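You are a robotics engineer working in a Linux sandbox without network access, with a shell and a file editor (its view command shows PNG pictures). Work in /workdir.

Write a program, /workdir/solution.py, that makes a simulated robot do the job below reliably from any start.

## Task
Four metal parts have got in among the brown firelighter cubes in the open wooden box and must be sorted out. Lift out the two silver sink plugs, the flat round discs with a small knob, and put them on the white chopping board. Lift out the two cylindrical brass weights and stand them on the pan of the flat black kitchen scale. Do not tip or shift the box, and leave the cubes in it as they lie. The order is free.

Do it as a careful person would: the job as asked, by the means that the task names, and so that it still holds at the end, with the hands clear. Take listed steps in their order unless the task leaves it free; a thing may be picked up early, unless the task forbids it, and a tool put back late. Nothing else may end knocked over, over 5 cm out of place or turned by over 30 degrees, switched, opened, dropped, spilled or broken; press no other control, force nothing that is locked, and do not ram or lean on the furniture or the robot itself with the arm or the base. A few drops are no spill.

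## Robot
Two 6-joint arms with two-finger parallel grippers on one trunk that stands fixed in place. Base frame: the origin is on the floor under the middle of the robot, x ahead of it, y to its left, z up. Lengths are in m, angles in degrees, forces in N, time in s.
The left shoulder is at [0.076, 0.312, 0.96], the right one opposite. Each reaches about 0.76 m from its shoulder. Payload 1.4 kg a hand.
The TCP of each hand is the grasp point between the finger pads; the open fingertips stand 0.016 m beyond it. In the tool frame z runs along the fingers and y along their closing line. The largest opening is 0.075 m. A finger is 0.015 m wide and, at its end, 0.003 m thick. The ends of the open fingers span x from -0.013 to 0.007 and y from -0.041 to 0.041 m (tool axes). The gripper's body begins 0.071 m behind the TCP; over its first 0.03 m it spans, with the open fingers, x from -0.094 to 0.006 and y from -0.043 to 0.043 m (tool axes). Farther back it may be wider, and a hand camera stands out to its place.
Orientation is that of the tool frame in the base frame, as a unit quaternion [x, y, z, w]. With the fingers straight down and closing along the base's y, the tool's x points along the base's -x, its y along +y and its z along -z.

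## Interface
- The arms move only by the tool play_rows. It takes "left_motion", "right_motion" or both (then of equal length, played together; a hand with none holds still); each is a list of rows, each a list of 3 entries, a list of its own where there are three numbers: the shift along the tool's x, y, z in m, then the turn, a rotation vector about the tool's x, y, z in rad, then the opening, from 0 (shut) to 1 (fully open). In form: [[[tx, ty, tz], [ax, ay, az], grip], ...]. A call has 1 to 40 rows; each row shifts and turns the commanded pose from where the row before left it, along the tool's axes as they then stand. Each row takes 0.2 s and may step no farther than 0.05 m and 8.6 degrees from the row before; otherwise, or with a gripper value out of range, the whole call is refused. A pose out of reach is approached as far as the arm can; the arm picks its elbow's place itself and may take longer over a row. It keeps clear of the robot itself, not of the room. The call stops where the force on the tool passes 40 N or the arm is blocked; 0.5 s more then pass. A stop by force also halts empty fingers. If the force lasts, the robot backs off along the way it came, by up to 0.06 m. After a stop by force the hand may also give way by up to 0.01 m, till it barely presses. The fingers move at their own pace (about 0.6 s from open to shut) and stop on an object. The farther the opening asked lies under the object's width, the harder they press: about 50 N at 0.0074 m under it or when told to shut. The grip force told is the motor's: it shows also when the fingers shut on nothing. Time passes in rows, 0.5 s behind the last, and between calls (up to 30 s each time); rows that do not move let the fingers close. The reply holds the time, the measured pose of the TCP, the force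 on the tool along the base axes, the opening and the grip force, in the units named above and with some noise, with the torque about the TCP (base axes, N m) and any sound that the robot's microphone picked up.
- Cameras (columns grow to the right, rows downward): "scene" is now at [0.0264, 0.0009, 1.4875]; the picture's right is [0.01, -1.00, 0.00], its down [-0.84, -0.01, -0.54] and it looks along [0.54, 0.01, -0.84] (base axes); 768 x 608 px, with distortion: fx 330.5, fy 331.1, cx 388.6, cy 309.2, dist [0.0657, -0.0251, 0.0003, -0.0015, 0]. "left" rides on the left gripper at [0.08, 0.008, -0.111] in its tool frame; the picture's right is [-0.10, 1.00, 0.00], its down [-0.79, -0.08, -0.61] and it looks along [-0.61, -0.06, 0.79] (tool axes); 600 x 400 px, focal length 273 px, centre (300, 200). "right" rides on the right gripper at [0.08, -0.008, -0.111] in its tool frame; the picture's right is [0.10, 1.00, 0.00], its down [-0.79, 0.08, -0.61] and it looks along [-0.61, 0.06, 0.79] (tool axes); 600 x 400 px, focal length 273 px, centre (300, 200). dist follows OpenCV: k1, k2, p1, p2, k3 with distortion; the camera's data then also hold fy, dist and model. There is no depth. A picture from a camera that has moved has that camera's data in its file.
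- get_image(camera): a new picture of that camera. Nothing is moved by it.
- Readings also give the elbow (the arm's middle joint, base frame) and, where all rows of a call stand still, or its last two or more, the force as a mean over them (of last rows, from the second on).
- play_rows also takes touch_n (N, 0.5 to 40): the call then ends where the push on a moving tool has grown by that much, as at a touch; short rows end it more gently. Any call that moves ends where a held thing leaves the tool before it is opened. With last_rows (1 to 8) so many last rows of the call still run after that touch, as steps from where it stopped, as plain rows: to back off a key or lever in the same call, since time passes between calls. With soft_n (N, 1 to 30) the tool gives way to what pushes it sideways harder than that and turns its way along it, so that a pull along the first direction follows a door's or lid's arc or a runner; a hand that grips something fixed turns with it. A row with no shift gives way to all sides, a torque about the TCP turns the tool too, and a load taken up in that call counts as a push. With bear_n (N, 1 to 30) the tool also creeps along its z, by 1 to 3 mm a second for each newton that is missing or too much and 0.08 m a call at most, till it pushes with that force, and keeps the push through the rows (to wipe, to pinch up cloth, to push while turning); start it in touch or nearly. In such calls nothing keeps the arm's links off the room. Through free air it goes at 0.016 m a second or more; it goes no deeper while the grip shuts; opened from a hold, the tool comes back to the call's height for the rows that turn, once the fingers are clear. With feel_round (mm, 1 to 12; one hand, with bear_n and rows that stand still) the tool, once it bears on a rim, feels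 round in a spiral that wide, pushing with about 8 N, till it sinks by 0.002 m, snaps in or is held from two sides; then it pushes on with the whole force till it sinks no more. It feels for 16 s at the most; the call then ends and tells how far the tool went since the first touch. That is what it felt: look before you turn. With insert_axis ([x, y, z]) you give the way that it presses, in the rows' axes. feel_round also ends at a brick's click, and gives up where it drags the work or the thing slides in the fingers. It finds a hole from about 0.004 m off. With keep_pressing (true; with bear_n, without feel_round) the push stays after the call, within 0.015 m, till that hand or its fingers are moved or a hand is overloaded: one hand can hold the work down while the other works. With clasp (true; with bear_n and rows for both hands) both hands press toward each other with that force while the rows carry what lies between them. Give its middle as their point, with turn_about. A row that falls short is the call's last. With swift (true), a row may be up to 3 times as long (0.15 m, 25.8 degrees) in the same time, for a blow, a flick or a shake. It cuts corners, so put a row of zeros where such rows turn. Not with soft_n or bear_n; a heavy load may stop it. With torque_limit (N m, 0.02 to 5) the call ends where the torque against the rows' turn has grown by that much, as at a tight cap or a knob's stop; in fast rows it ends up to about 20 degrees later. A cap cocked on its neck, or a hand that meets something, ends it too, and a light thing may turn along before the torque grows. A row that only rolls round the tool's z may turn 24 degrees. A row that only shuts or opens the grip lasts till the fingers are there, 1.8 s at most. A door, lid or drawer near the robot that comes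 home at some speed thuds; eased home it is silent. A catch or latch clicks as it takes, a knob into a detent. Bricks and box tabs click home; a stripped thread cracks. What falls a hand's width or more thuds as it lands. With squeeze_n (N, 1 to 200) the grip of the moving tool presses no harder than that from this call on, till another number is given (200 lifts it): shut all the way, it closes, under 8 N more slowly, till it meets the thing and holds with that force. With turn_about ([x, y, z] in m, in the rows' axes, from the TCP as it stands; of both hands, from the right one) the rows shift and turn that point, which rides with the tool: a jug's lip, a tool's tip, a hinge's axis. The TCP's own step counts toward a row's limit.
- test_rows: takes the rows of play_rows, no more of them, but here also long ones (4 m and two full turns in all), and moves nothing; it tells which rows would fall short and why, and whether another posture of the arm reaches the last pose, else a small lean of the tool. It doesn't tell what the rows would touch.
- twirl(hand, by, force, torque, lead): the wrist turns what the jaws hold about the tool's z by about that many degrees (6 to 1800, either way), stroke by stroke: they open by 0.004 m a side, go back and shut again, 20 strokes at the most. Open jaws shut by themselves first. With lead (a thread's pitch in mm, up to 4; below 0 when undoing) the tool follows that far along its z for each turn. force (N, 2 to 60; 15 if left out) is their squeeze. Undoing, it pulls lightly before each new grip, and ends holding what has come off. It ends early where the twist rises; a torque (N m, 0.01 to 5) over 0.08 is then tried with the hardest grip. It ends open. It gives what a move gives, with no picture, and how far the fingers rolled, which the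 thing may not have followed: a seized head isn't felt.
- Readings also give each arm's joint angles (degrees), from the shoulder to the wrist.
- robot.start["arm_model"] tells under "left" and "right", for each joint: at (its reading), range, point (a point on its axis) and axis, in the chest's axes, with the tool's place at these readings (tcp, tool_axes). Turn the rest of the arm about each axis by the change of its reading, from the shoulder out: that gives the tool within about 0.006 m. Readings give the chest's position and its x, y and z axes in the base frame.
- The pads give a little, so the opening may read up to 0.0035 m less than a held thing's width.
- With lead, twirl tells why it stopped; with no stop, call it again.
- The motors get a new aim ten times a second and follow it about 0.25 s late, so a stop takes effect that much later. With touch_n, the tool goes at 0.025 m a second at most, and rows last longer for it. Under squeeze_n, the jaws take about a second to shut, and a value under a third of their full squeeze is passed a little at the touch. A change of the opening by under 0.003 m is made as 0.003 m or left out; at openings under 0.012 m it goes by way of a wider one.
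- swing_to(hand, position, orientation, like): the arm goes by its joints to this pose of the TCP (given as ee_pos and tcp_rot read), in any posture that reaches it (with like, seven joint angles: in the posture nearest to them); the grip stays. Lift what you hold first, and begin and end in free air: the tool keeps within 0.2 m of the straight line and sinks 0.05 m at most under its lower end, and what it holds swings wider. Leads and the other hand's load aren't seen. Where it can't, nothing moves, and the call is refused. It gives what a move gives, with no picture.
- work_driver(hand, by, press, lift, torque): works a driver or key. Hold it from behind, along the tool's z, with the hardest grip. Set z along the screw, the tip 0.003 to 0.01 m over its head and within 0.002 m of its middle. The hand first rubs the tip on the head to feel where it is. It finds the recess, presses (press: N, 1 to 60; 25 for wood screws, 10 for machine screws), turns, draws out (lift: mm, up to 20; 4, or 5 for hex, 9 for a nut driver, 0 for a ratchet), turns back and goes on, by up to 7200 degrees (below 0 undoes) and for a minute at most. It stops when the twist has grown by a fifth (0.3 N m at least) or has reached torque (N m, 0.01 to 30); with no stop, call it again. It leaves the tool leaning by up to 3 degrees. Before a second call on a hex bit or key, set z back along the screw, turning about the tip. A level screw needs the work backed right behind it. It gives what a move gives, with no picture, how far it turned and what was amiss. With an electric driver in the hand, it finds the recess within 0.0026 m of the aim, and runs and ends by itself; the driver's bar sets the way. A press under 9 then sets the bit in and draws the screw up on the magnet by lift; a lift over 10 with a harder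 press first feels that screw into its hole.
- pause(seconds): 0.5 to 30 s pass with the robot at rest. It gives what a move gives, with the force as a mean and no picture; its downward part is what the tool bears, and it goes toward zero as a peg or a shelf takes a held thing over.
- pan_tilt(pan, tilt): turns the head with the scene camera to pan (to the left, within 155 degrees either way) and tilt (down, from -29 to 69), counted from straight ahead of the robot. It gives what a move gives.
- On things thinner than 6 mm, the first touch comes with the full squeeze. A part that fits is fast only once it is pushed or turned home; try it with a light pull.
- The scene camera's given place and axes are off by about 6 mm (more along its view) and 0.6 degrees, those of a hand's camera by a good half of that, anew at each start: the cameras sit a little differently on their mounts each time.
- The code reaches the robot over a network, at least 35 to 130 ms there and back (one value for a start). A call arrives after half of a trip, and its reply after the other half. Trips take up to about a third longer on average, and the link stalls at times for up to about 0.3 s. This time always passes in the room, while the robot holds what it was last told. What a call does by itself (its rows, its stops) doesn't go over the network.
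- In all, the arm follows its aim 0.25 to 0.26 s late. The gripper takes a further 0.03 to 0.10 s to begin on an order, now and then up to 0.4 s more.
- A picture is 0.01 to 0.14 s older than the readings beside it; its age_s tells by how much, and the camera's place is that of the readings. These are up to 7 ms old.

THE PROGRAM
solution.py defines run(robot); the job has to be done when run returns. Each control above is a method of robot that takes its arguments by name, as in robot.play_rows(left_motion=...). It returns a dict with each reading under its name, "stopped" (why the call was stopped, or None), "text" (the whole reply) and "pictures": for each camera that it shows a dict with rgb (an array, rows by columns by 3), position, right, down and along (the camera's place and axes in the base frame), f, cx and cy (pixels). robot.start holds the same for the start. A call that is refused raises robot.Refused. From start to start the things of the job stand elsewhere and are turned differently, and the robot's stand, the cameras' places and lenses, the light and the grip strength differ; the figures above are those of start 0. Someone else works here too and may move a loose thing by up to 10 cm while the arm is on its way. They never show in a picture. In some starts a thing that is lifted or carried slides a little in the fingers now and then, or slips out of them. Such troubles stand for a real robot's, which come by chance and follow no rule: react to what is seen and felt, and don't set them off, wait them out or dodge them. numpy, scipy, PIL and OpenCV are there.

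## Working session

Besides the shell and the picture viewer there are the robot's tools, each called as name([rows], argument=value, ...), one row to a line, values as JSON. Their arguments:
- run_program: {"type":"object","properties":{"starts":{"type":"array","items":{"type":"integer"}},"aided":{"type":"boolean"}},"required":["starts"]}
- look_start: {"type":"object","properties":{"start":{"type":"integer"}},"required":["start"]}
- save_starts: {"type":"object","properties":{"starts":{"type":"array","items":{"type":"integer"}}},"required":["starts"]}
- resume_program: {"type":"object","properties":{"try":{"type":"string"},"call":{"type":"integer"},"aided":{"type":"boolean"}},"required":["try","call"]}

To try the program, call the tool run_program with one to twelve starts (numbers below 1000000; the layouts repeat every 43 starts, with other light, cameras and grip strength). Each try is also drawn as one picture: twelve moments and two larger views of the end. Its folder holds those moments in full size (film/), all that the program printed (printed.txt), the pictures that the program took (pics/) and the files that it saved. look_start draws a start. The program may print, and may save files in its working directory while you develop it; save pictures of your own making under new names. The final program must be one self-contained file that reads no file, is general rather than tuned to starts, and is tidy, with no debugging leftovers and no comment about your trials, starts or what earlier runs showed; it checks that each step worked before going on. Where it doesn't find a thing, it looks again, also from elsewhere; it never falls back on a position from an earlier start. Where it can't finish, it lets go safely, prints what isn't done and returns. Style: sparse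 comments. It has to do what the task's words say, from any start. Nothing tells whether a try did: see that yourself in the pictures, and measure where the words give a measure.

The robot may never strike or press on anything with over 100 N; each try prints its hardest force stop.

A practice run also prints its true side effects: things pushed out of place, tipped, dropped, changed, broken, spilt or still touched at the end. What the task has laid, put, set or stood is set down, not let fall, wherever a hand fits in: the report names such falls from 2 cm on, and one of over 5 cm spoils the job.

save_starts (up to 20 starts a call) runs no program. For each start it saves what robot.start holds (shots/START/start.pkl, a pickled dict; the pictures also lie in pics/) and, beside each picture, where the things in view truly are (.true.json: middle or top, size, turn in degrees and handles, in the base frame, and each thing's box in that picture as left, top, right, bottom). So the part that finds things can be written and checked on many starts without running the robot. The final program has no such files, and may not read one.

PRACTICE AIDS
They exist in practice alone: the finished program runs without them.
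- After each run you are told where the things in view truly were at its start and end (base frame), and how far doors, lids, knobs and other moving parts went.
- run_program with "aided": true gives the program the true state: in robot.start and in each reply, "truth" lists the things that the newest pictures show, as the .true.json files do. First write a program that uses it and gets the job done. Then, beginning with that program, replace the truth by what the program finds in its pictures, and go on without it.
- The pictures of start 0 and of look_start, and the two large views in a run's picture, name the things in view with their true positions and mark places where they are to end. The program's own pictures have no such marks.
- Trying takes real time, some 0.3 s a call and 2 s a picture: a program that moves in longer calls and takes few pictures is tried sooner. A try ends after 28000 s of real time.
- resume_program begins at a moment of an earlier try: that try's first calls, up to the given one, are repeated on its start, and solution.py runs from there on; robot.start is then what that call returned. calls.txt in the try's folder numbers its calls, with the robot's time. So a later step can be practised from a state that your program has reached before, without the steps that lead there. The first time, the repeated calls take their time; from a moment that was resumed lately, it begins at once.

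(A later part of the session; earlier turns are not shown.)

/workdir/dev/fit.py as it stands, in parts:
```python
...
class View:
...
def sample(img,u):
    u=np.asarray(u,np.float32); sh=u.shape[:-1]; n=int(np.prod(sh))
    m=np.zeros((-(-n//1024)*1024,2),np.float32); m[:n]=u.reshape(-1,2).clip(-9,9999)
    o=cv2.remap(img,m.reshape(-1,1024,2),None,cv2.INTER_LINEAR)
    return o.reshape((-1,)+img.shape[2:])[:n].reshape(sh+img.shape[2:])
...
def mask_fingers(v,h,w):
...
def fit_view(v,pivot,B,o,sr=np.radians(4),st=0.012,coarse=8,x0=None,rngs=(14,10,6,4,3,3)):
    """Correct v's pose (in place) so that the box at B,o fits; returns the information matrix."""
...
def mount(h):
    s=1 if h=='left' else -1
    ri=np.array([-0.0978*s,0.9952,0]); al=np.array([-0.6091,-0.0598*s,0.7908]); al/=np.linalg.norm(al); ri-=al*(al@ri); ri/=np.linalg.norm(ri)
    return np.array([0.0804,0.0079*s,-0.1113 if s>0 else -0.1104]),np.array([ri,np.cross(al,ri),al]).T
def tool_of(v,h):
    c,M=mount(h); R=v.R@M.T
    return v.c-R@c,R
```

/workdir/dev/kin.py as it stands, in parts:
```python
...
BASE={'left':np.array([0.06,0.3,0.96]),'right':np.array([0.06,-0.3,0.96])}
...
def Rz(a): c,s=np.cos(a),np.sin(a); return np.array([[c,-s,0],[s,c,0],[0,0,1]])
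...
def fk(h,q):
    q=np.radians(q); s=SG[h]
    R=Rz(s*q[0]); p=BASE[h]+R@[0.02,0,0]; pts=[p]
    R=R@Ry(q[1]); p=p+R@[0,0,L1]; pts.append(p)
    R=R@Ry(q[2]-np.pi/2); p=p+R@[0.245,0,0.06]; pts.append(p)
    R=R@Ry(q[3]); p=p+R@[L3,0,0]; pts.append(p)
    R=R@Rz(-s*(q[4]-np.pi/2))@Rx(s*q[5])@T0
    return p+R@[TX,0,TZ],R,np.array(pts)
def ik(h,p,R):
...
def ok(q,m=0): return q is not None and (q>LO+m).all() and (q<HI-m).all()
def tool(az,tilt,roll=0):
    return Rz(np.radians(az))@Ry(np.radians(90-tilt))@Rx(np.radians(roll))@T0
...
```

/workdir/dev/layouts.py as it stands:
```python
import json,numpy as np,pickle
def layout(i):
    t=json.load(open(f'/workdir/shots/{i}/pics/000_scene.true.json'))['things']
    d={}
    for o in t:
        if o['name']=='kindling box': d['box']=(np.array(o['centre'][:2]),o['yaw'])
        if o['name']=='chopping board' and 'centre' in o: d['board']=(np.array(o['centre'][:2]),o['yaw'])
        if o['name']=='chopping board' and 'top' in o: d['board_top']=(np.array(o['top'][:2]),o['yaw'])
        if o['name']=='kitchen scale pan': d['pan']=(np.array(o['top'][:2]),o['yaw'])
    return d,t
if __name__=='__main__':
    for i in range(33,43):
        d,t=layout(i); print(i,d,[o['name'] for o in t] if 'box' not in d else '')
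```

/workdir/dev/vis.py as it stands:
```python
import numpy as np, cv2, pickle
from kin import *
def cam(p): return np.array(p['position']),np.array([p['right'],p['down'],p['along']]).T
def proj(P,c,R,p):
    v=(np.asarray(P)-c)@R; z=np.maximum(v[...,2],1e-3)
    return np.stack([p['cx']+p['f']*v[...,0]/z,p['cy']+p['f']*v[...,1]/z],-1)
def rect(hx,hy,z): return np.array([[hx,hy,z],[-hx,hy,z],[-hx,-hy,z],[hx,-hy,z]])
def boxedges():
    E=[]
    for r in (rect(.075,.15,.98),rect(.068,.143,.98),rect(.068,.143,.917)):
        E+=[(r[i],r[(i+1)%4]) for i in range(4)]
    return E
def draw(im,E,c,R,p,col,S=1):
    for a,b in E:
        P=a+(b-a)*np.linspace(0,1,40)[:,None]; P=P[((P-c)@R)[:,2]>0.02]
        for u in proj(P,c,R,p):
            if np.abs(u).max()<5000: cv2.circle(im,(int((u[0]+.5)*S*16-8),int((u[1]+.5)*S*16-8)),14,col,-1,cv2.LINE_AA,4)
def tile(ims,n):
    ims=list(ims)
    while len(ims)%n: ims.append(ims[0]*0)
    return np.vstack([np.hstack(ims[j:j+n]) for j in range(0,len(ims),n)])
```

run_program(starts=[22])

```text
start 22: the program ran to its end; ended at 63 s after 78 calls; force stops 0; side effects: none; picture: runs/010_start22/film.png
truly, at the start (base frame, m): plug middle [0.694, 0.194, 0.93], turned 45.0 degrees; chopping board top [0.605, -0.337, 0.919], turned -117.0 degrees; plug middle [0.583, 0.028, 0.93], turned 45.0 degrees; two hundred gram weight middle [0.617, 0.09, 0.94], turned 45.0 degrees; kitchen scale pan top [0.76, -0.036, 0.928], turned 135.0 degrees; hundred gram weight middle [0.66, 0.132, 0.935], turned 45.0 degrees; firelighter cube middle [0.585, 0.122, 0.926], turned 45.0 degrees; kindling box middle [0.639, 0.111, 0.945], turned 135.0 degrees; chopping board middle [0.605, -0.337, 0.914], turned -120.0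 degrees; firelighter cube middle [0.692, 0.1, 0.926], turned 45.0 degrees; firelighter cube middle [0.741, 0.15, 0.926], turned 45.0 degrees; island chest top drawer middle [0.632, -0.231, 0.785], slid to 0.0 (shut 0.0, open 0.44); island chest second drawer middle [0.632, -0.231, 0.655], slid to 0.0 (shut 0.0, open 0.44)
truly, at the end (base frame, m): plug middle [0.694, 0.194, 0.93], turned 45.0 degrees; chopping board top [0.605, -0.337, 0.919], turned -117.0 degrees; plug middle [0.583, 0.028, 0.93], turned 45.0 degrees; two hundred gram weight middle [0.617, 0.09, 0.94], turned 45.0 degrees; kitchen scale pan top [0.76, -0.036, 0.928], turned 135.0 degrees; hundred gram weight middle [0.66, 0.132, 0.935], turned 45.0 degrees; chopping board middle [0.605, -0.337, 0.914], turned -120.0 degrees; firelighter cube middle [0.585, 0.122, 0.926], turned 45.0 degrees; kindling box middle [0.639, 0.111, 0.945], turned 135.0 degrees
truly, parts that move: island chest top drawer slides from 0 (shut) to 440 (open) mm: 0 at the start, 0 to 0 on the way, 0 at the end; island chest second drawer slides from 0 (shut) to 440 (open) mm: 0 at the start, 0 to 0 on the way, 0 at the end; kitchen scale tare button slides from 0 (shut) to 2 (open) mm: -0 at the start, -0 to -0 on the way, -0 at the end
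```

```bash
cd /workdir/dev; cat > t6.py <<'E'
import pickle
from fit import *
from vis import tile
from scipy.optimize import least_squares
np.set_printoptions(precision=1,suppress=True,linewidth=200)
log=pickle.load(open('../runs/010_start22/log.pkl','rb'))
ims=[];out={}
for h in('left','right'):
    c,M=mount(h); comp={}
    for g in(0,1):
        L=[(w,p) for a,w,p in log if a==h][6*g:6*g+6]
        comp[g]=(np.median([w for w,p in L]),np.max([p['rgb'].astype(np.float32).mean(2) for w,p in L],0)); print(h,[w for w,p in L])
        ims.append(np.dstack([comp[g][1][140:340,40:560].astype(np.uint8)]*3))
    # rectify: rows = slope x/z about the closing line, columns = y/z
    ph=np.radians(np.arange(30,70,0.1)); ta=np.arange(-1,1,0.0005)
    d=np.stack([-np.sin(ph)[:,None]+0*ta,ta+0*ph[:,None],np.cos(ph)[:,None]+0*ta],-1)@M
    U=np.array([300,200])+272.9*d[...,:2]/d[...,2:]
    E={}
    for g in(0,1):
        r=sample(comp[g][1],U)
        for i in range(len(ph)):
            m=r[i]<150; e=np.flatnonzero(m[1:]!=m[:-1])
            runs=[(a,b) for a,b in zip(e[:-1],e[1:]) if m[a+1] and r[i,a+1:b+1].min()<110 and b-a>4]
            if len(runs)==2: E[g,i]=ta[np.ravel(runs)]
    dw=(comp[0][0]-comp[1][0])/2
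    for i in range(0,len(ph),1):
        if (0,i) in E and (1,i) in E:
            a,b=E[0,i],E[1,i]; D=dw/np.abs(a-b)
            P=c+np.c_[-np.sin(ph[i])*D,a*D,np.cos(ph[i])*D]; out.setdefault(h,[]).append((np.degrees(ph[i]),P))
    A=out[h]
    for k in [0,3,6,10,15,20,30,45,60,80,100,130,160,190,220,250]:
        if k<len(A): print('%.1f'%A[k][0],*(A[k][1]*1e3))
cv2.imwrite('../v/a.jpg',cv2.resize(tile(ims,2),None,fx=1.5,fy=1.5)); pickle.dump(out,open('fing.pkl','wb'))
E
python3 t6.py
```

```text
left [0.075, 0.075, 0.075, 0.075, 0.075, 0.075]
left [0.0224, 0.0224, 0.0224, 0.0224, 0.0224, 0.0224]
30.6 [  7.6 -39.2  11.7] [  6.  -36.1  14.5] [ 7.8 39.3 11.4] [ 7.8 42.3 11.4]
34.0 [  8.  -41.6  -3.9] [-13.  -41.   27.1] [ 8.  39.4 -3.9] [ 7.6 44.9 -3.4]
34.3 [  7.9 -41.8  -5.1] [-14.9 -41.7  28.4] [ 8.1 39.4 -5.3] [ 8.1 45.  -5.3]
34.7 [  7.5 -42.3  -6.1] [-16.2 -42.   28.2] [ 8.2 39.5 -7.1] [ 8.2 45.2 -7.1]
35.2 [  7.5 -42.6  -8. ] [-19.3 -43.1  30.1] [ 8.2 39.6 -9. ] [ 7.7 45.7 -8.2]
35.7 [  8.  -42.7 -10.6] [-20.9 -43.3  29.7] [  8.3  39.6 -11. ] [  8.   45.9 -10.6]
37.5 [  8.1 -44.7 -17.1] [-32.3 -46.7  35.6] [  8.   40.1 -16.9] [  7.6  48.1 -16.5]
39.0 [  8.8 -46.5 -22.8] [-25.7 -42.2  19.7] [  7.8  40.4 -21.7] [  7.   50.4 -20.7]
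40.5 [  8.6 -48.5 -27.3] [-21.  -38.8   7.4] [  7.6  40.7 -26. ] [  7.3  52.2 -25.7]
42.5 [  8.8 -50.7 -33.1] [-18.3 -36.1  -3.6] [  7.7  41.  -32. ] [  7.1  54.6 -31.3]
44.5 [  9.  -52.9 -38.6] [-22.3 -36.4  -6.8] [-12.2  43.2 -17. ] [  7.2  56.8 -36.9]
47.5 [  8.8 -56.2 -45.7] [-27.6 -36.9 -12.3] [-52.   47.8  10. ] [  7.8  59.5 -44.8]
53.9 [-174.1 -233.2   74.3] [-39.  -37.8 -24.2] [-68.7  49.5  -2.6] [  5.2  63.7 -56.4]
60.7 [ -65.7 -107.6  -29.3] [-36.9 -33.4 -45.5] [ 19.7   4.5 -77.3] [  5.7  63.6 -69.4]
69.3 [-1559.7  -905.6   508.5] [-3704.6  2330.4  1318.9] [-2058.9  1359.5   697.1] [-527.1  460.5  118.2]
right [0.075, 0.075, 0.075, 0.075, 0.075, 0.075]
right [0.022, 0.022, 0.022, 0.022, 0.022, 0.022]
32.3 [  7.2 -40.    5.4] [  0.4 -36.9  16.2] [-4.1 41.9 23.3] [ 7.6 42.6  4.8]
32.6 [  7.2 -40.2   4.1] [ -0.  -36.8  15.4] [-5.9 42.5 24.5] [ 8.5 42.6  2.1]
32.9 [  7.1 -40.5   2.8] [ -0.9 -36.8  15.3] [-6.8 42.8 24.4] [ 7.3 43.3  2.5]
33.3 [  7.1 -40.9   1.2] [ -1.8 -36.7  14.7] [-9.4 43.4 26.3] [ 7.7 43.4  0.3]
33.8 [  7.2 -41.2  -1.1] [ -2.7 -36.6  13.7] [-13.2  44.6  29.4] [ 7.8 43.7 -1.9]
34.3 [  7.2 -41.6  -3.1] [ -4.2 -36.7  13.6] [-15.3  45.1  29.9] [ 7.7 44.1 -3.9]
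35.3 [  7.5 -42.2  -7.4] [ -6.9 -37.   12.8] [-20.7  47.   32.4] [ 7.  45.2 -6.7]
36.9 [  6.2 -43.8 -11.6] [-12.4 -37.5  13.2] [-29.3  49.9  35.7] [  7.4  46.1 -13.2]
39.6 [  7.  -47.  -21.6] [-20.1 -38.5  11.1] [-47.6  56.3  44.3] [  6.8  50.1 -21.4]
41.6 [  7.2 -49.3 -28. ] [-25.  -38.8   8.3] [-63.2  61.8  51.4] [  7.1  52.6 -27.8]
43.6 [  7.  -51.7 -33.3] [-22.  -36.9  -2.9] [-80.6  67.6  58.7] [  7.6  54.6 -33.9]
46.6 [  7.5 -54.7 -41.4] [-25.4 -37.1 -10.4] [-112.1   78.5   71.7] [  7.6  57.8 -41.6]
51.9 [ 12.7 -57.4 -57.3] [-35.1 -37.6 -19.8] [-38.4  40.9 -17.2] [  7.4  63.  -53.1]
56.7 [  8.7 -59.4 -63.3] [-43.  -38.  -29.3] [-96.8  62.7   6. ] [  7.5  63.9 -62.5]/workdir/dev/t6.py:28: RuntimeWarning: divide by zero encountered in divide
  a,b=E[0,i],E[1,i]; D=dw/np.abs(a-b)
```

```bash
cd /workdir/dev; cat > t7.py <<'E'
import pickle
from fit import *
np.set_printoptions(precision=1,suppress=True,linewidth=200)
log=pickle.load(open('../runs/010_start22/log.pkl','rb'))
for h in('left','right'):
    c,M=mount(h); c=c+[0,-0.0015,0]
    im=np.max([p['rgb'].astype(np.float32).mean(2) for a,w,p in log if a==h and w>0.07],0)
    ph=np.radians(np.r_[29.5:33:0.5,33:50:2.5]); ta=np.arange(-1,1,0.0005)
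    d=np.stack([-np.sin(ph)[:,None]+0*ta,ta+0*ph[:,None],np.cos(ph)[:,None]+0*ta],-1)@M
    r=sample(im,np.array([300,200])+272.9*d[...,:2]/d[...,2:])
    for i in range(len(ph)):
        m=r[i]<165; e=np.flatnonzero(m[1:]!=m[:-1])
        runs=[(a,b) for a,b in zip(e[:-1],e[1:]) if m[a+1] and r[i,a+1:b+1].min()<130 and b-a>4]
        if len(runs)!=2: print(h,np.degrees(ph[i]),len(runs)); continue
        a=ta[np.ravel(runs)]; D=np.zeros(4); D[[0,3]]=(c[0]-0.0075)/np.sin(ph[i]); D[[1,2]]=(np.array([-.0375,.0375])-c[1])/a[[1,2]]
        print(h,'%.1f'%np.degrees(ph[i]),*((c+np.c_[-np.sin(ph[i])*D,a*D,np.cos(ph[i])*D])*1e3))
E
python3 t7.py
```

```text
left 29.500000000000004 5
left 29.999999999999996 5
left 30.5 [  7.5 -40.8  12.5] [  6.3 -37.5  14.6] [ 8.3 37.5 11.1] [ 7.5 41.1 12.5]
left 31.0 4
left 31.5 7
left 32.0 5
left 32.5 5
left 33.0 4
left 35.5 [  7.5 -44.5  -9.1] [ -6.3 -37.5  10.3] [  9.4  37.5 -11.8] [ 7.5 44.6 -9.1]
left 38.0 [  7.5 -47.6 -18. ] [-11.2 -37.5   6. ] [ 10.3  37.5 -21.5] [  7.5  47.5 -18. ]
left 40.5 [  7.5 -50.9 -25.9] [-15.1 -37.5   0.5] [ 10.8  37.5 -29.8] [  7.5  50.6 -25.9]
left 43.0 3
left 45.5 [  7.5 -56.7 -39.7] [-22.9 -37.5  -9.7] [-20.4  37.5 -12.2] [  7.5  56.3 -39.7]
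left 48.0 [  7.5 -59.5 -45.7] [-26.2 -37.5 -15.3] [-28.1  37.5 -13.6] [  7.5  58.8 -45.7]
right 29.500000000000004 5
right 29.999999999999996 7
right 30.5 4
right 31.0 5
right 31.5 4
right 32.0 3
right 32.5 3
right 33.0 [  7.5 -42.1   1.9] [  0.9 -37.5  12. ] [-1.3 37.5 15.5] [ 7.5 41.7  1.9]
right 35.5 [  7.5 -43.9  -8.2] [ -4.6 -37.5   8.7] [-6.6 37.5 11.6] [ 7.5 43.6 -8.2]
right 38.0 3
right 40.5 [  7.5 -49.2 -25. ] [-14.4 -37.5   0.6] [-14.6  37.5   0.9] [  7.5  49.4 -25. ]
right 43.0 [  7.5 -52.3 -32.2] [-17.4 -37.5  -5.5] [-18.9  37.5  -3.9] [  7.5  52.4 -32.2]
right 45.5 [  7.5 -55.1 -38.8] [-20.6 -37.5 -11.2] [-22.5  37.5  -9.3] [  7.5  55.1 -38.8]
right 48.00000000000001 3
```

```bash
cd /workdir/dev; cat >> fit.py <<'E'
OUTLINE=np.array([[7.5,41.2,11],[7.5,42,1],[7.5,44.3,-9],[7.5,50,-25.5],[7.5,59,-45.7],[0.5,37.5,13],[-5.5,37.5,10],[-11,37.5,5.8],[-26,37.5,-15]])/1000
def fit_mount(h,rgbs,f=272.9,o=np.array([300,200.])):
    c,M=mount(h); segs=[]
    G=[]
    for im in rgbs:
        L=np.sqrt(cv2.GaussianBlur(im.astype(np.float32).mean(2),(0,0),0.8)+5); G.append((cv2.Sobel(L,-1,1,0)/8,cv2.Sobel(L,-1,0,1)/8))
    px=lambda P:(lambda q:o+f*q[...,:2]/q[...,2:])((P-c)@M)
    for s in(-1,1):
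        for i in (0,1,2,3,5,6,7):
            a,b=OUTLINE[i:i+2]*[1,s,1]; n=max(3,int(np.linalg.norm(px(a)-px(b))/3)); t=px(b)-px(a); t/=np.linalg.norm(t)
            nn=np.array([t[1],-t[0]]); nn*=np.sign(nn[0])*s*(1 if i<4 else -1)
            Rsp=sum(np.tanh(np.maximum(gx*nn[0]+gy*nn[1],-0.4*(gx*nn[0]+gy*nn[1]))/0.8) for gx,gy in G)/len(G)
            segs.append((a+(b-a)*((np.arange(n)+.5)/n)[:,None],Rsp.astype(np.float32)))
    t=np.zeros(3)
    for span,n in(([.009,.009,.024],19),([.001,.001,.003],9)):
        T=t+np.stack(np.meshgrid(*[np.linspace(-a,a,n) for a in span]),-1).reshape(-1,3)@M.T
        sc=sum(sample(Rsp,px(P[None]-T[:,None])).sum(1) for P,Rsp in segs)/sum(len(P) for P,_ in segs)
        t=T[sc.argmax()]
    return t,sc.max()
E
cat > t8.py <<'E'
import pickle
from fit import *
np.set_printoptions(precision=1,suppress=True,linewidth=200)
for s in (0,6,22):
    box,log=pickle.load(open(f'../runs/009_start{s}/log.pkl','rb'))
    for h in('left','right'):
        L=[r['pictures'][h]['rgb'] for a,r in log if a==h]
        print(s,h,*[(lambda t,q:f'{t*1e3} {q:.2f}')(*fit_mount(h,l)) for l in (L,L[:2],L[2:4],L[4:5],L[5:6])])
for h in('left','right'):
    A=[]
    for i in range(43):
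        s=pickle.load(open(f'../shots/{i}/start.pkl','rb')); t,q=fit_mount(h,[s['pictures'][h]['rgb']]); A.append(np.r_[t*1e3,q])
    A=np.array(A); A=A[A[:,3]>0.4]; M=mount(h)[1]
    print(h,len(A),'mean',A.mean(0),'cam axes mean',(A[:,:3]@M).mean(0),'sd',(A[:,:3]@M).std(0)); print(np.sort((A[:,:3]@M)[:,2]))
E
python3 t8.py
```

```text
0 left [-2.   2.1  2. ] 0.77 [-1.8  2.1  1.2] 0.85 [-1.8  2.1  1.2] 0.87 [-2.   1.8  2. ] 0.87 [-2.   2.1  1.1] 0.69
0 right [ 6.1  2.2 -8. ] 0.80 [ 6.1  2.2 -8. ] 0.82 [ 6.1  2.2 -7.5] 0.78 [ 6.4  1.9 -9.2] 0.74 [ 6.3  1.9 -8.7] 0.78
6 left [-0.4  0.2  2.1] 0.84 [-0.7  0.2  2.9] 0.92 [-0.7  0.2  2.9] 0.80 [-0.4  0.2  2.1] 0.71 [-0.7  0.2  2.9] 0.89
6 right [ 3.8  5.7 -4.2] 0.84 [ 3.8  5.7 -4.2] 0.89 [ 4.1  5.6 -5. ] 0.81 [ 4.1  5.6 -5. ] 0.77 [ 4.1  5.6 -5. ] 0.86
22 left [ 0.2 -1.7 -0.9] 0.80 [-0.1 -1.5 -0.2] 0.77 [ 0.2 -1.7 -0.9] 0.78 [ 0.  -1.5 -1.1] 0.79 [ 0.  -1.8 -1.1] 0.82
22 right [ 0.7 -1.6 -0.3] 0.78 [ 0.7 -1.6 -0.3] 0.77 [ 0.7 -1.6  0.1] 0.74 [ 0.4 -1.6  0.5] 0.78 [ 0.7 -1.6 -0.3] 0.77
left 25 mean [-0.  -0.1  1.4  0.7] cam axes mean [-0.1 -0.8  1.1] sd [2.  2.5 6.1]
[-8.  -6.1 -4.6 -4.6 -4.2 -2.7 -1.9 -1.5 -1.2 -0.7 -0.7 -0.   0.7  0.7  0.7  0.8  1.5  1.9  1.9  3.8  6.1  6.5  7.3  8.  24. ]
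right 43 mean [ 2.3  0.5 -2.6  0.8] cam axes mean [ 0.7 -0.2 -3.5] sd [2.4 2.2 6.2]
[-26.2 -19.4 -19.1  -9.9  -9.5  -6.8  -6.8  -6.5  -6.1  -6.1  -6.1  -6.1  -5.3  -5.3  -4.6  -4.6  -3.8  -3.4  -3.4  -2.7  -2.7  -2.7  -1.9  -1.2  -0.7  -0.7  -0.7  -0.7  -0.7  -0.7  -0.   -0.    0.
   0.    0.7   0.7   0.7   0.7   2.7   2.7   4.6   5.8   6.5]
```

```bash
cd /workdir/dev; cat > t9.py <<'E'
import fit,pickle
from fit import *
np.set_printoptions(precision=2,suppress=True,linewidth=200)
res=pickle.load(open('res1.pkl','rb'))
for s in (0,6,22):
    box,log=pickle.load(open(f'../runs/009_start{s}/log.pkl','rb'))
    B=Rz(np.radians(box['yaw'])); o=np.r_[box['centre'][:2],0]
    for hh in('left','right'):
        HH=np.zeros((4,4));gg=np.zeros(4)
        for (h,r),l in zip([a for a in log if a[0]==hh],res[s,hh]):
            v=View(r['pictures'][h]); mask_fingers(v,h,0.075); pt,Rt=tool_of(v,h); F=fit_view(v,pt,B,o,st=0.03,x0=l[3],coarse=0,rngs=(6,4,3))
            if F['q']<0.8: continue
            u=v.px(F['P'])-v.o; n=F['nrm']; a=(u*n).sum(1)
            K=np.c_[a,a*(u**2).sum(1)/v.f**2,n]; J,w=F['J'],F['w']; K=K-J@np.linalg.solve(F['H'],J.T@(w[:,None]*K))
            HH+=K.T@(w[:,None]*K); gg+=K.T@(w*F['r'])
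        print(s,hh,'df% only',gg[0]/HH[0,0]*100,'sd',100/np.sqrt(HH[0,0]),'all',np.linalg.solve(HH,gg)*[100,100,1,1],np.sqrt(np.diag(np.linalg.inv(HH)))*[100,100,1,1])
E
python3 t9.py
```

```text
0 left df% only -0.17871055986937023 sd 0.36383891529179285 all [-0.01 -0.01  0.4   1.09] [0.5  0.33 1.65 1.34]
0 right df% only -0.11005479823528957 sd 0.371723701395783 all [ 0.11 -0.2   0.77  1.46] [0.54 0.7  1.6  2.24]
6 left df% only -0.2959262812485115 sd 0.4005434738144361 all [-0.33  0.26 -0.23 -0.37] [0.59 0.45 1.94 1.25]
6 right df% only -0.4087743762540693 sd 0.33440844577179707 all [-0.78  0.42 -0.63 -2.07] [0.53 0.71 1.75 2.42]
22 left df% only -0.0831037824413437 sd 0.2980522056119845 all [-0.14 -0.29  0.17 -0.08] [0.43 0.37 1.55 1.26]
22 right df% only -0.36715988539198946 sd 0.5994866490933355 all [-0.43  0.09 -0.02 -1.52] [0.62 1.   1.83 3.75]
```

```bash
cd /workdir/dev; cat > plan0.py <<'E'
import numpy as np,sys
from kin import *
from layouts import layout
from fit import mount
def hand_points(h,w):
    z=np.arange(0.016,-0.0711,-0.004); th=np.interp(-z,[-.016,0,.01,.025,.046,.06],[.003,.0045,.007,.0125,.0215,.026]); top=np.interp(-z,[-.016,-.005,.015,.03,.06],[-.006,-.013,-.026,-.043,-.07])
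    P=[np.c_[x+0*z,s*(w/2+y)+0*z,z] for s in(-1,1) for x,y in((.007,0),(.007,th),(top,.002))]
    P.append(np.array([[x,y,zz] for x in(.006,-.045,-.094) for y in np.linspace(-.05,.05,7) for zz in(-.071,-.086,-.101)]))
    c,M=mount(h)
    P.append(np.array([[x,c[1]+y,zz] for x in np.arange(-.01,.08,.006) for y in(-.007,.007) for zz in(-.109,-.123)]))
    g=np.array([-.0125,0,.0125]); P.append(c+(np.stack(np.meshgrid(g,g,g),-1).reshape(-1,3)-[0,0,.012])@M.T)
    return np.vstack(P)
def sd(P,obs):
    d=P[...,2]-0.91
    for c,a,hx,hy,r,top in obs:
        q=P[...,:2]-c; x=np.abs(q@[np.cos(a),np.sin(a)])-hx; y=np.abs(q@[-np.sin(a),np.cos(a)])-hy
        s=np.hypot(np.maximum(x,0),np.maximum(y,0))+np.minimum(np.maximum(x,y),0)-r; z=P[...,2]-top
        d=np.minimum(d,np.hypot(np.maximum(s,0),np.maximum(z,0))+np.minimum(np.maximum(s,z),0))
    return d
def scene(i):
    d,t=layout(i); a=np.radians(d['pan'][1]); B=Rz(a)[:2,:2]; o=d['pan'][0]-B@[-.19,.018]
    W=lambda x,y:o+B@[x,y]
    obs=[(W(0,0),a,.075,.15,0,.917)]+[(W(s*.0715,0),a,.0035,.15,0,.98) for s in(-1,1)]+[(W(0,s*.1465),a,.075,.0035,0,.98) for s in(-1,1)]
    obs+=[(W(*p),a,.013,.015,0,.935) for p in((-.045,-.1),(-.045,-.03),(.045,.03))]+[(W(-.19,0),a,.085,.11,0,.929)]
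    bc,ba=d['board_top']; ba=np.radians(ba-3); obs.append((bc,ba,.125,.175,0,.919))
    parts=dict(p1=W(.02,-.098),p2=W(-.02,.098),w1=W(0,-.03),w2=W(0,.03))
    return obs,parts,(d['pan'][0],a,.073,.07),(bc,ba,.11,.16)
def stretch(h,p,R):
    q=ik(h,p,R)
    if not ok(q,2): return 1
    return np.linalg.norm(np.diff(fk(h,q)[2][[0,2]],axis=0))
GR=dict(p1=(.0225,.032,.034),p2=(.0225,.032,.034),w1=(.019,.036,.012),w2=(.024,.043,.0155))
TI=np.arange(10,72,4)
def best(h,xy,z,w,obs,contact=np.array([-.001,0,.005]),rolls=(0,),mx=0.511):
    P=hand_points(h,w); d=xy-BASE[h][:2]; az=np.degrees(np.arctan2(d[1],d[0])); out=np.full(len(TI),-1.)
    for k,t in enumerate(TI):
        for da in range(-40,41,10):
          for rl in rolls:
            R=tool(az+da,t,rl); p=np.r_[xy,z]-R@contact
            if stretch(h,p,R)>mx: continue
            out[k]=max(out[k],sd(p+P@R.T,obs).min())
    return out
if __name__=='__main__':
  fmt=lambda a:''.join(' ' if x==-1 else '-' if x<0 else str(min(9,int(x*1000))) for x in a)
  print(TI)
  for i in map(int,sys.argv[1:]):
    obs,parts,pan,board=scene(i); line=''
    for n,xy in parts.items():
        gz,w,r=GR[n]; s=f'{i:2d} {n} '
        for h in BASE:
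            c,a,hx,hy=board if n[0]=='p' else pan; m=r+.008
            G=np.array([c+Rz(a)[:2,:2]@[x,y] for x in np.linspace(-hx+m,hx-m,5) for y in np.linspace(-hy+m,hy-m,5)])
            G=G[np.argsort(np.linalg.norm(G-BASE[h][:2],axis=1))[:4]]
            pl=np.max([best(h,g,gz+(.919 if n[0]=='p' else .928),w,obs) for g in G],0)
            s+=f'| {h[0]} pick[{fmt(best(h,xy,.917+gz,w,obs))}] put[{fmt(pl)}]'
        print(s)
E
python3 plan0.py 0 1 6 7 9 23 26 27 42 25 22 34 12
```

```text
[10 14 18 22 26 30 34 38 42 46 50 54 58 62 66 70]
 0 p1 | l pick[99999862--------] put[         9998---]| r pick[             ---] put[  99988889997---]
 0 p2 | l pick[  99988889992---] put[         9998---]| r pick[      --432-----] put[  99988889997---]
 0 w1 | l pick[66655555552-----] put[      444441----]| r pick[          ------] put[             ---]
 0 w2 | l pick[999999999961----] put[      9999972---]| r pick[        4330----] put[             ---]
 1 p1 | l pick[99999853--------] put[     88889998---]| r pick[        -488----] put[9999988889997---]
 1 p2 | l pick[9999988889992---] put[     88889998---]| r pick[ 999964320000---] put[9999988889997---]
 1 w1 | l pick[666555555530----] put[  544444444552--]| r pick[      555556----] put[       4444551--]
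 1 w2 | l pick[999999999962----] put[  999999999982--]| r pick[   99999961-----] put[        899996--]
 6 p1 | l pick[999998540-------] put[          998---]| r pick[            ----] put[  99988889997---]
 6 p2 | l pick[      8889991---] put[          998---]| r pick[       -88542---] put[  99988889997---]
 6 w1 | l pick[  6555555530----] put[         441----]| r pick[          -0----] put[             ---]
 6 w2 | l pick[   999999830----] put[          973---]| r pick[        7651----] put[              --]
 7 p1 | l pick[99999873--------] put[                ]| r pick[     12320------] put[       889997---]
 7 p2 | l pick[       789991---] put[                ]| r pick[ 999988889972---] put[       889997---]
 7 w1 | l pick[  6555555520----] put[         44552--]| r pick[    55555554----] put[        444551--]
 7 w2 | l pick[    999999550---] put[         99977--]| r pick[  9999999961----] put[        999996--]
 9 p1 | l pick[    78540-------] put[                ]| r pick[     162--------] put[     88889997---]
 9 p2 | l pick[            ----] put[                ]| r pick[   9988889971---] put[     88889997---]
 9 w1 | l pick[      55551-----] put[             ---]| r pick[    55555531----] put[         441----]
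 9 w2 | l pick[        22250---] put[              --]| r pick[   999999950----] put[          972---]
23 p1 | l pick[999997640-------] put[         9998---]| r pick[                ] put[     88889997---]
23 p2 | l pick[    988889771---] put[         9998---]| r pick[          ------] put[     88889997---]
23 w1 | l pick[ 6655555552-----] put[        4441----]| r pick[               -] put[                ]
23 w2 | l pick[ 99999999940----] put[         9972---]| r pick[            ----] put[                ]
26 p1 | l pick[ 99998540-------] put[                ]| r pick[        --------] put[    988889997---]
26 p2 | l pick[        89992---] put[                ]| r pick[    288889971---] put[    988889997---]
26 w1 | l pick[   55555552-----] put[          215---]| r pick[       55554----] put[           -----]
26 w2 | l pick[     9999950----] put[           780--]| r pick[     9999950----] put[           21---]
27 p1 | l pick[99999853--------] put[           98---]| r pick[        -599----] put[     88889997---]
27 p2 | l pick[9999988889992---] put[           98---]| r pick[ 999974310------] put[     88889997---]
27 w1 | l pick[666555555520----] put[ 5544444444552--]| r pick[     5555556----] put[       4444551--]
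27 w2 | l pick[999999999961----] put[  999999999983--]| r pick[   99999961-----] put[       9999996--]
42 p1 | l pick[    78540-------] put[                ]| r pick[     262--------] put[     88889997---]
42 p2 | l pick[            ----] put[                ]| r pick[   9988889971---] put[     88889997---]
42 w1 | l pick[       5551-----] put[             ---]| r pick[    55555530----] put[          41----]
42 w2 | l pick[         2250---] put[              --]| r pick[   999999950----] put[          972---]
25 p1 | l pick[        --------] put[        89998---]| r pick[                ] put[9999988889997---]
25 p2 | l pick[       889751---] put[        89998---]| r pick[     741--------] put[9999988889997---]
25 w1 | l pick[        552-----] put[              --]| r pick[            ----] put[         4455---]
25 w2 | l pick[       99950----] put[              --]| r pick[        41------] put[         99990--]
22 p1 | l pick[         -------] put[             ---]| r pick[                ] put[9999988889997---]
22 p2 | l pick[       889971---] put[             ---]| r pick[        --------] put[9999988889997---]
22 w1 | l pick[        4541----] put[              --]| r pick[                ] put[            51--]
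22 w2 | l pick[       99830----] put[              --]| r pick[            ----] put[            66--]
34 p1 | l pick[            ----] put[          998---]| r pick[                ] put[9999988889997---]
34 p2 | l pick[          271---] put[          998---]| r pick[         -------] put[9999988889997---]
34 w1 | l pick[           -----] put[                ]| r pick[                ] put[             ---]
34 w2 | l pick[          50----] put[                ]| r pick[            ----] put[              --]
12 p1 | l pick[               -] put[            8---]| r pick[                ] put[9999988889997---]
12 p2 | l pick[             ---] put[            8---]| r pick[         -------] put[9999988889997---]
12 w1 | l pick[              --] put[                ]| r pick[                ] put[              --]
12 w2 | l pick[            ----] put[                ]| r pick[            ----] put[              --]
```

```bash
cd /workdir; ls; ls dev; cat dev/kin.py; cat dev/util.py; cat dev/layouts.py
```

```text
dev
pics
runs
shots
solution.py
start0
v
__pycache__
fing.pkl
fit.py
kin.py
kin0.py
layouts.py
plan0.py
res1.pkl
t1.py
t2.py
t3.py
t4.py
t5.py
t6.py
t7.py
t8.py
t9.py
util.py
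vis.py
import numpy as np
from scipy.spatial.transform import Rotation as Rot
BASE={'left':np.array([0.06,0.3,0.96]),'right':np.array([0.06,-0.3,0.96])}
SG={'left':-1,'right':1}
L1=0.264;L2=np.hypot(0.245,0.06);A2=np.arctan2(0.06,0.245);L3=0.074;TZ=0.1663;TX=0.044
LO=np.array([-148,-88,2,-88,2,-118.]);HI=np.array([173,118,175,88,178,118.])
def Rz(a): c,s=np.cos(a),np.sin(a); return np.array([[c,-s,0],[s,c,0],[0,0,1]])
def Ry(a): c,s=np.cos(a),np.sin(a); return np.array([[c,0,s],[0,1,0],[-s,0,c]])
def Rx(a): c,s=np.cos(a),np.sin(a); return np.array([[1,0,0],[0,c,-s],[0,s,c]])
T0=np.array([[0,0,1.],[0,1,0],[-1,0,0]])
def fk(h,q):
    q=np.radians(q); s=SG[h]
    R=Rz(s*q[0]); p=BASE[h]+R@[0.02,0,0]; pts=[p]
    R=R@Ry(q[1]); p=p+R@[0,0,L1]; pts.append(p)
    R=R@Ry(q[2]-np.pi/2); p=p+R@[0.245,0,0.06]; pts.append(p)
    R=R@Ry(q[3]); p=p+R@[L3,0,0]; pts.append(p)
    R=R@Rz(-s*(q[4]-np.pi/2))@Rx(s*q[5])@T0
    return p+R@[TX,0,TZ],R,np.array(pts)
def ik(h,p,R):
    s=SG[h]; w=p-R@[TX,0,TZ]-BASE[h]
    az=np.arctan2(w[1],w[0]); M=Rz(-az)@R; z=M[:,2]
    yaw=np.arcsin(np.clip(z[1],-1,1)); pit=np.arctan2(-z[2],z[0])
    N=Rz(-yaw)@Ry(-pit)@M@T0.T; roll=np.arctan2(N[2,1],N[1,1])
    u=np.hypot(w[0],w[1])-0.02-L3*np.cos(pit); v=w[2]+L3*np.sin(pit); d=np.hypot(u,v)
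    if d>L1+L2 or d<0.05: return None
    q2=np.arctan2(u,v)-np.arccos((L1*L1+d*d-L2*L2)/(2*L1*d))
    q3=np.pi-np.arccos((L1*L1+L2*L2-d*d)/(2*L1*L2))+A2
    q=np.degrees([s*az,q2,q3,pit-q2-q3+np.pi/2,np.pi/2-s*yaw,s*roll])
    return q
def ok(q,m=0): return q is not None and (q>LO+m).all() and (q<HI-m).all()
def tool(az,tilt,roll=0):
    return Rz(np.radians(az))@Ry(np.radians(90-tilt))@Rx(np.radians(roll))@T0
if __name__=='__main__':
    import pickle
    np.set_printoptions(precision=4,suppress=True)
    for i in (0,12,6):
        s=pickle.load(open(f'/workdir/shots/{i}/start.pkl','rb'))
        for h in BASE:
            q=np.delete(s[h+'_joint angles'],2); p,R,_=fk(h,q)
            print(p-s[h+'_ee_pos'],(Rot.from_matrix(R).inv()*Rot.from_quat(s[h+'_tcp_rot'])).as_rotvec(degrees=True),ik(h,p,R)-q)
    import kin0
    for h in BASE:
        q=np.array([20,30,60,40,60,50.]); a=kin0.fk(s['arm_model'][h],np.insert(q,2,0)); b=fk(h,q)
        print(a[0]+[0,0,.96]-b[0],np.abs(a[1]-b[1]).max(),ik(h,b[0],b[1])-q)
    print(tool(0,0))
    for R in (tool(-90,90,-30),tool(-90,90,30),tool(-90,90,60),tool(-90,90,-60)):
        print(R[:,1],ik('left',np.array([0.27,-0.08,1.17]),R))
import numpy as np, pickle
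from scipy.spatial.transform import Rotation as Rot
from kin import *
np.set_printoptions(precision=4,suppress=True,linewidth=160)
def pose(r,h): return np.array(r[h+'_ee_pos']),Rot.from_quat(r[h+'_tcp_rot']).as_matrix()
def swing(robot,h,p,R):
    q=ik(h,np.array(p),R); assert ok(q),q
    r=robot.swing_to(hand=h,position=list(map(float,p)),orientation=Rot.from_matrix(R).as_quat().tolist(),like=np.insert(q,2,0).tolist())

    return r
def rows(p0,R0,p1,R1,g,step=0.03,ang=7):
    rv=Rot.from_matrix(R0.T@R1).as_rotvec()
    n=max(1,int(np.ceil(max(np.linalg.norm(p1-p0)/step,np.degrees(np.linalg.norm(rv))/ang))))
    out=[];R=R0
    for i in range(n):
        out.append([(R.T@(p1-p0)/n).tolist(),(rv/n).tolist(),g]); R=R@Rot.from_rotvec(rv/n).as_matrix()
    return out
import json,numpy as np,pickle
def layout(i):
    t=json.load(open(f'/workdir/shots/{i}/pics/000_scene.true.json'))['things']
    d={}
    for o in t:
        if o['name']=='kindling box': d['box']=(np.array(o['centre'][:2]),o['yaw'])
        if o['name']=='chopping board' and 'centre' in o: d['board']=(np.array(o['centre'][:2]),o['yaw'])
        if o['name']=='chopping board' and 'top' in o: d['board_top']=(np.array(o['top'][:2]),o['yaw'])
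        if o['name']=='kitchen scale pan': d['pan']=(np.array(o['top'][:2]),o['yaw'])
    return d,t
if __name__=='__main__':
    for i in range(33,43):
        d,t=layout(i); print(i,d,[o['name'] for o in t] if 'box' not in d else '')
```

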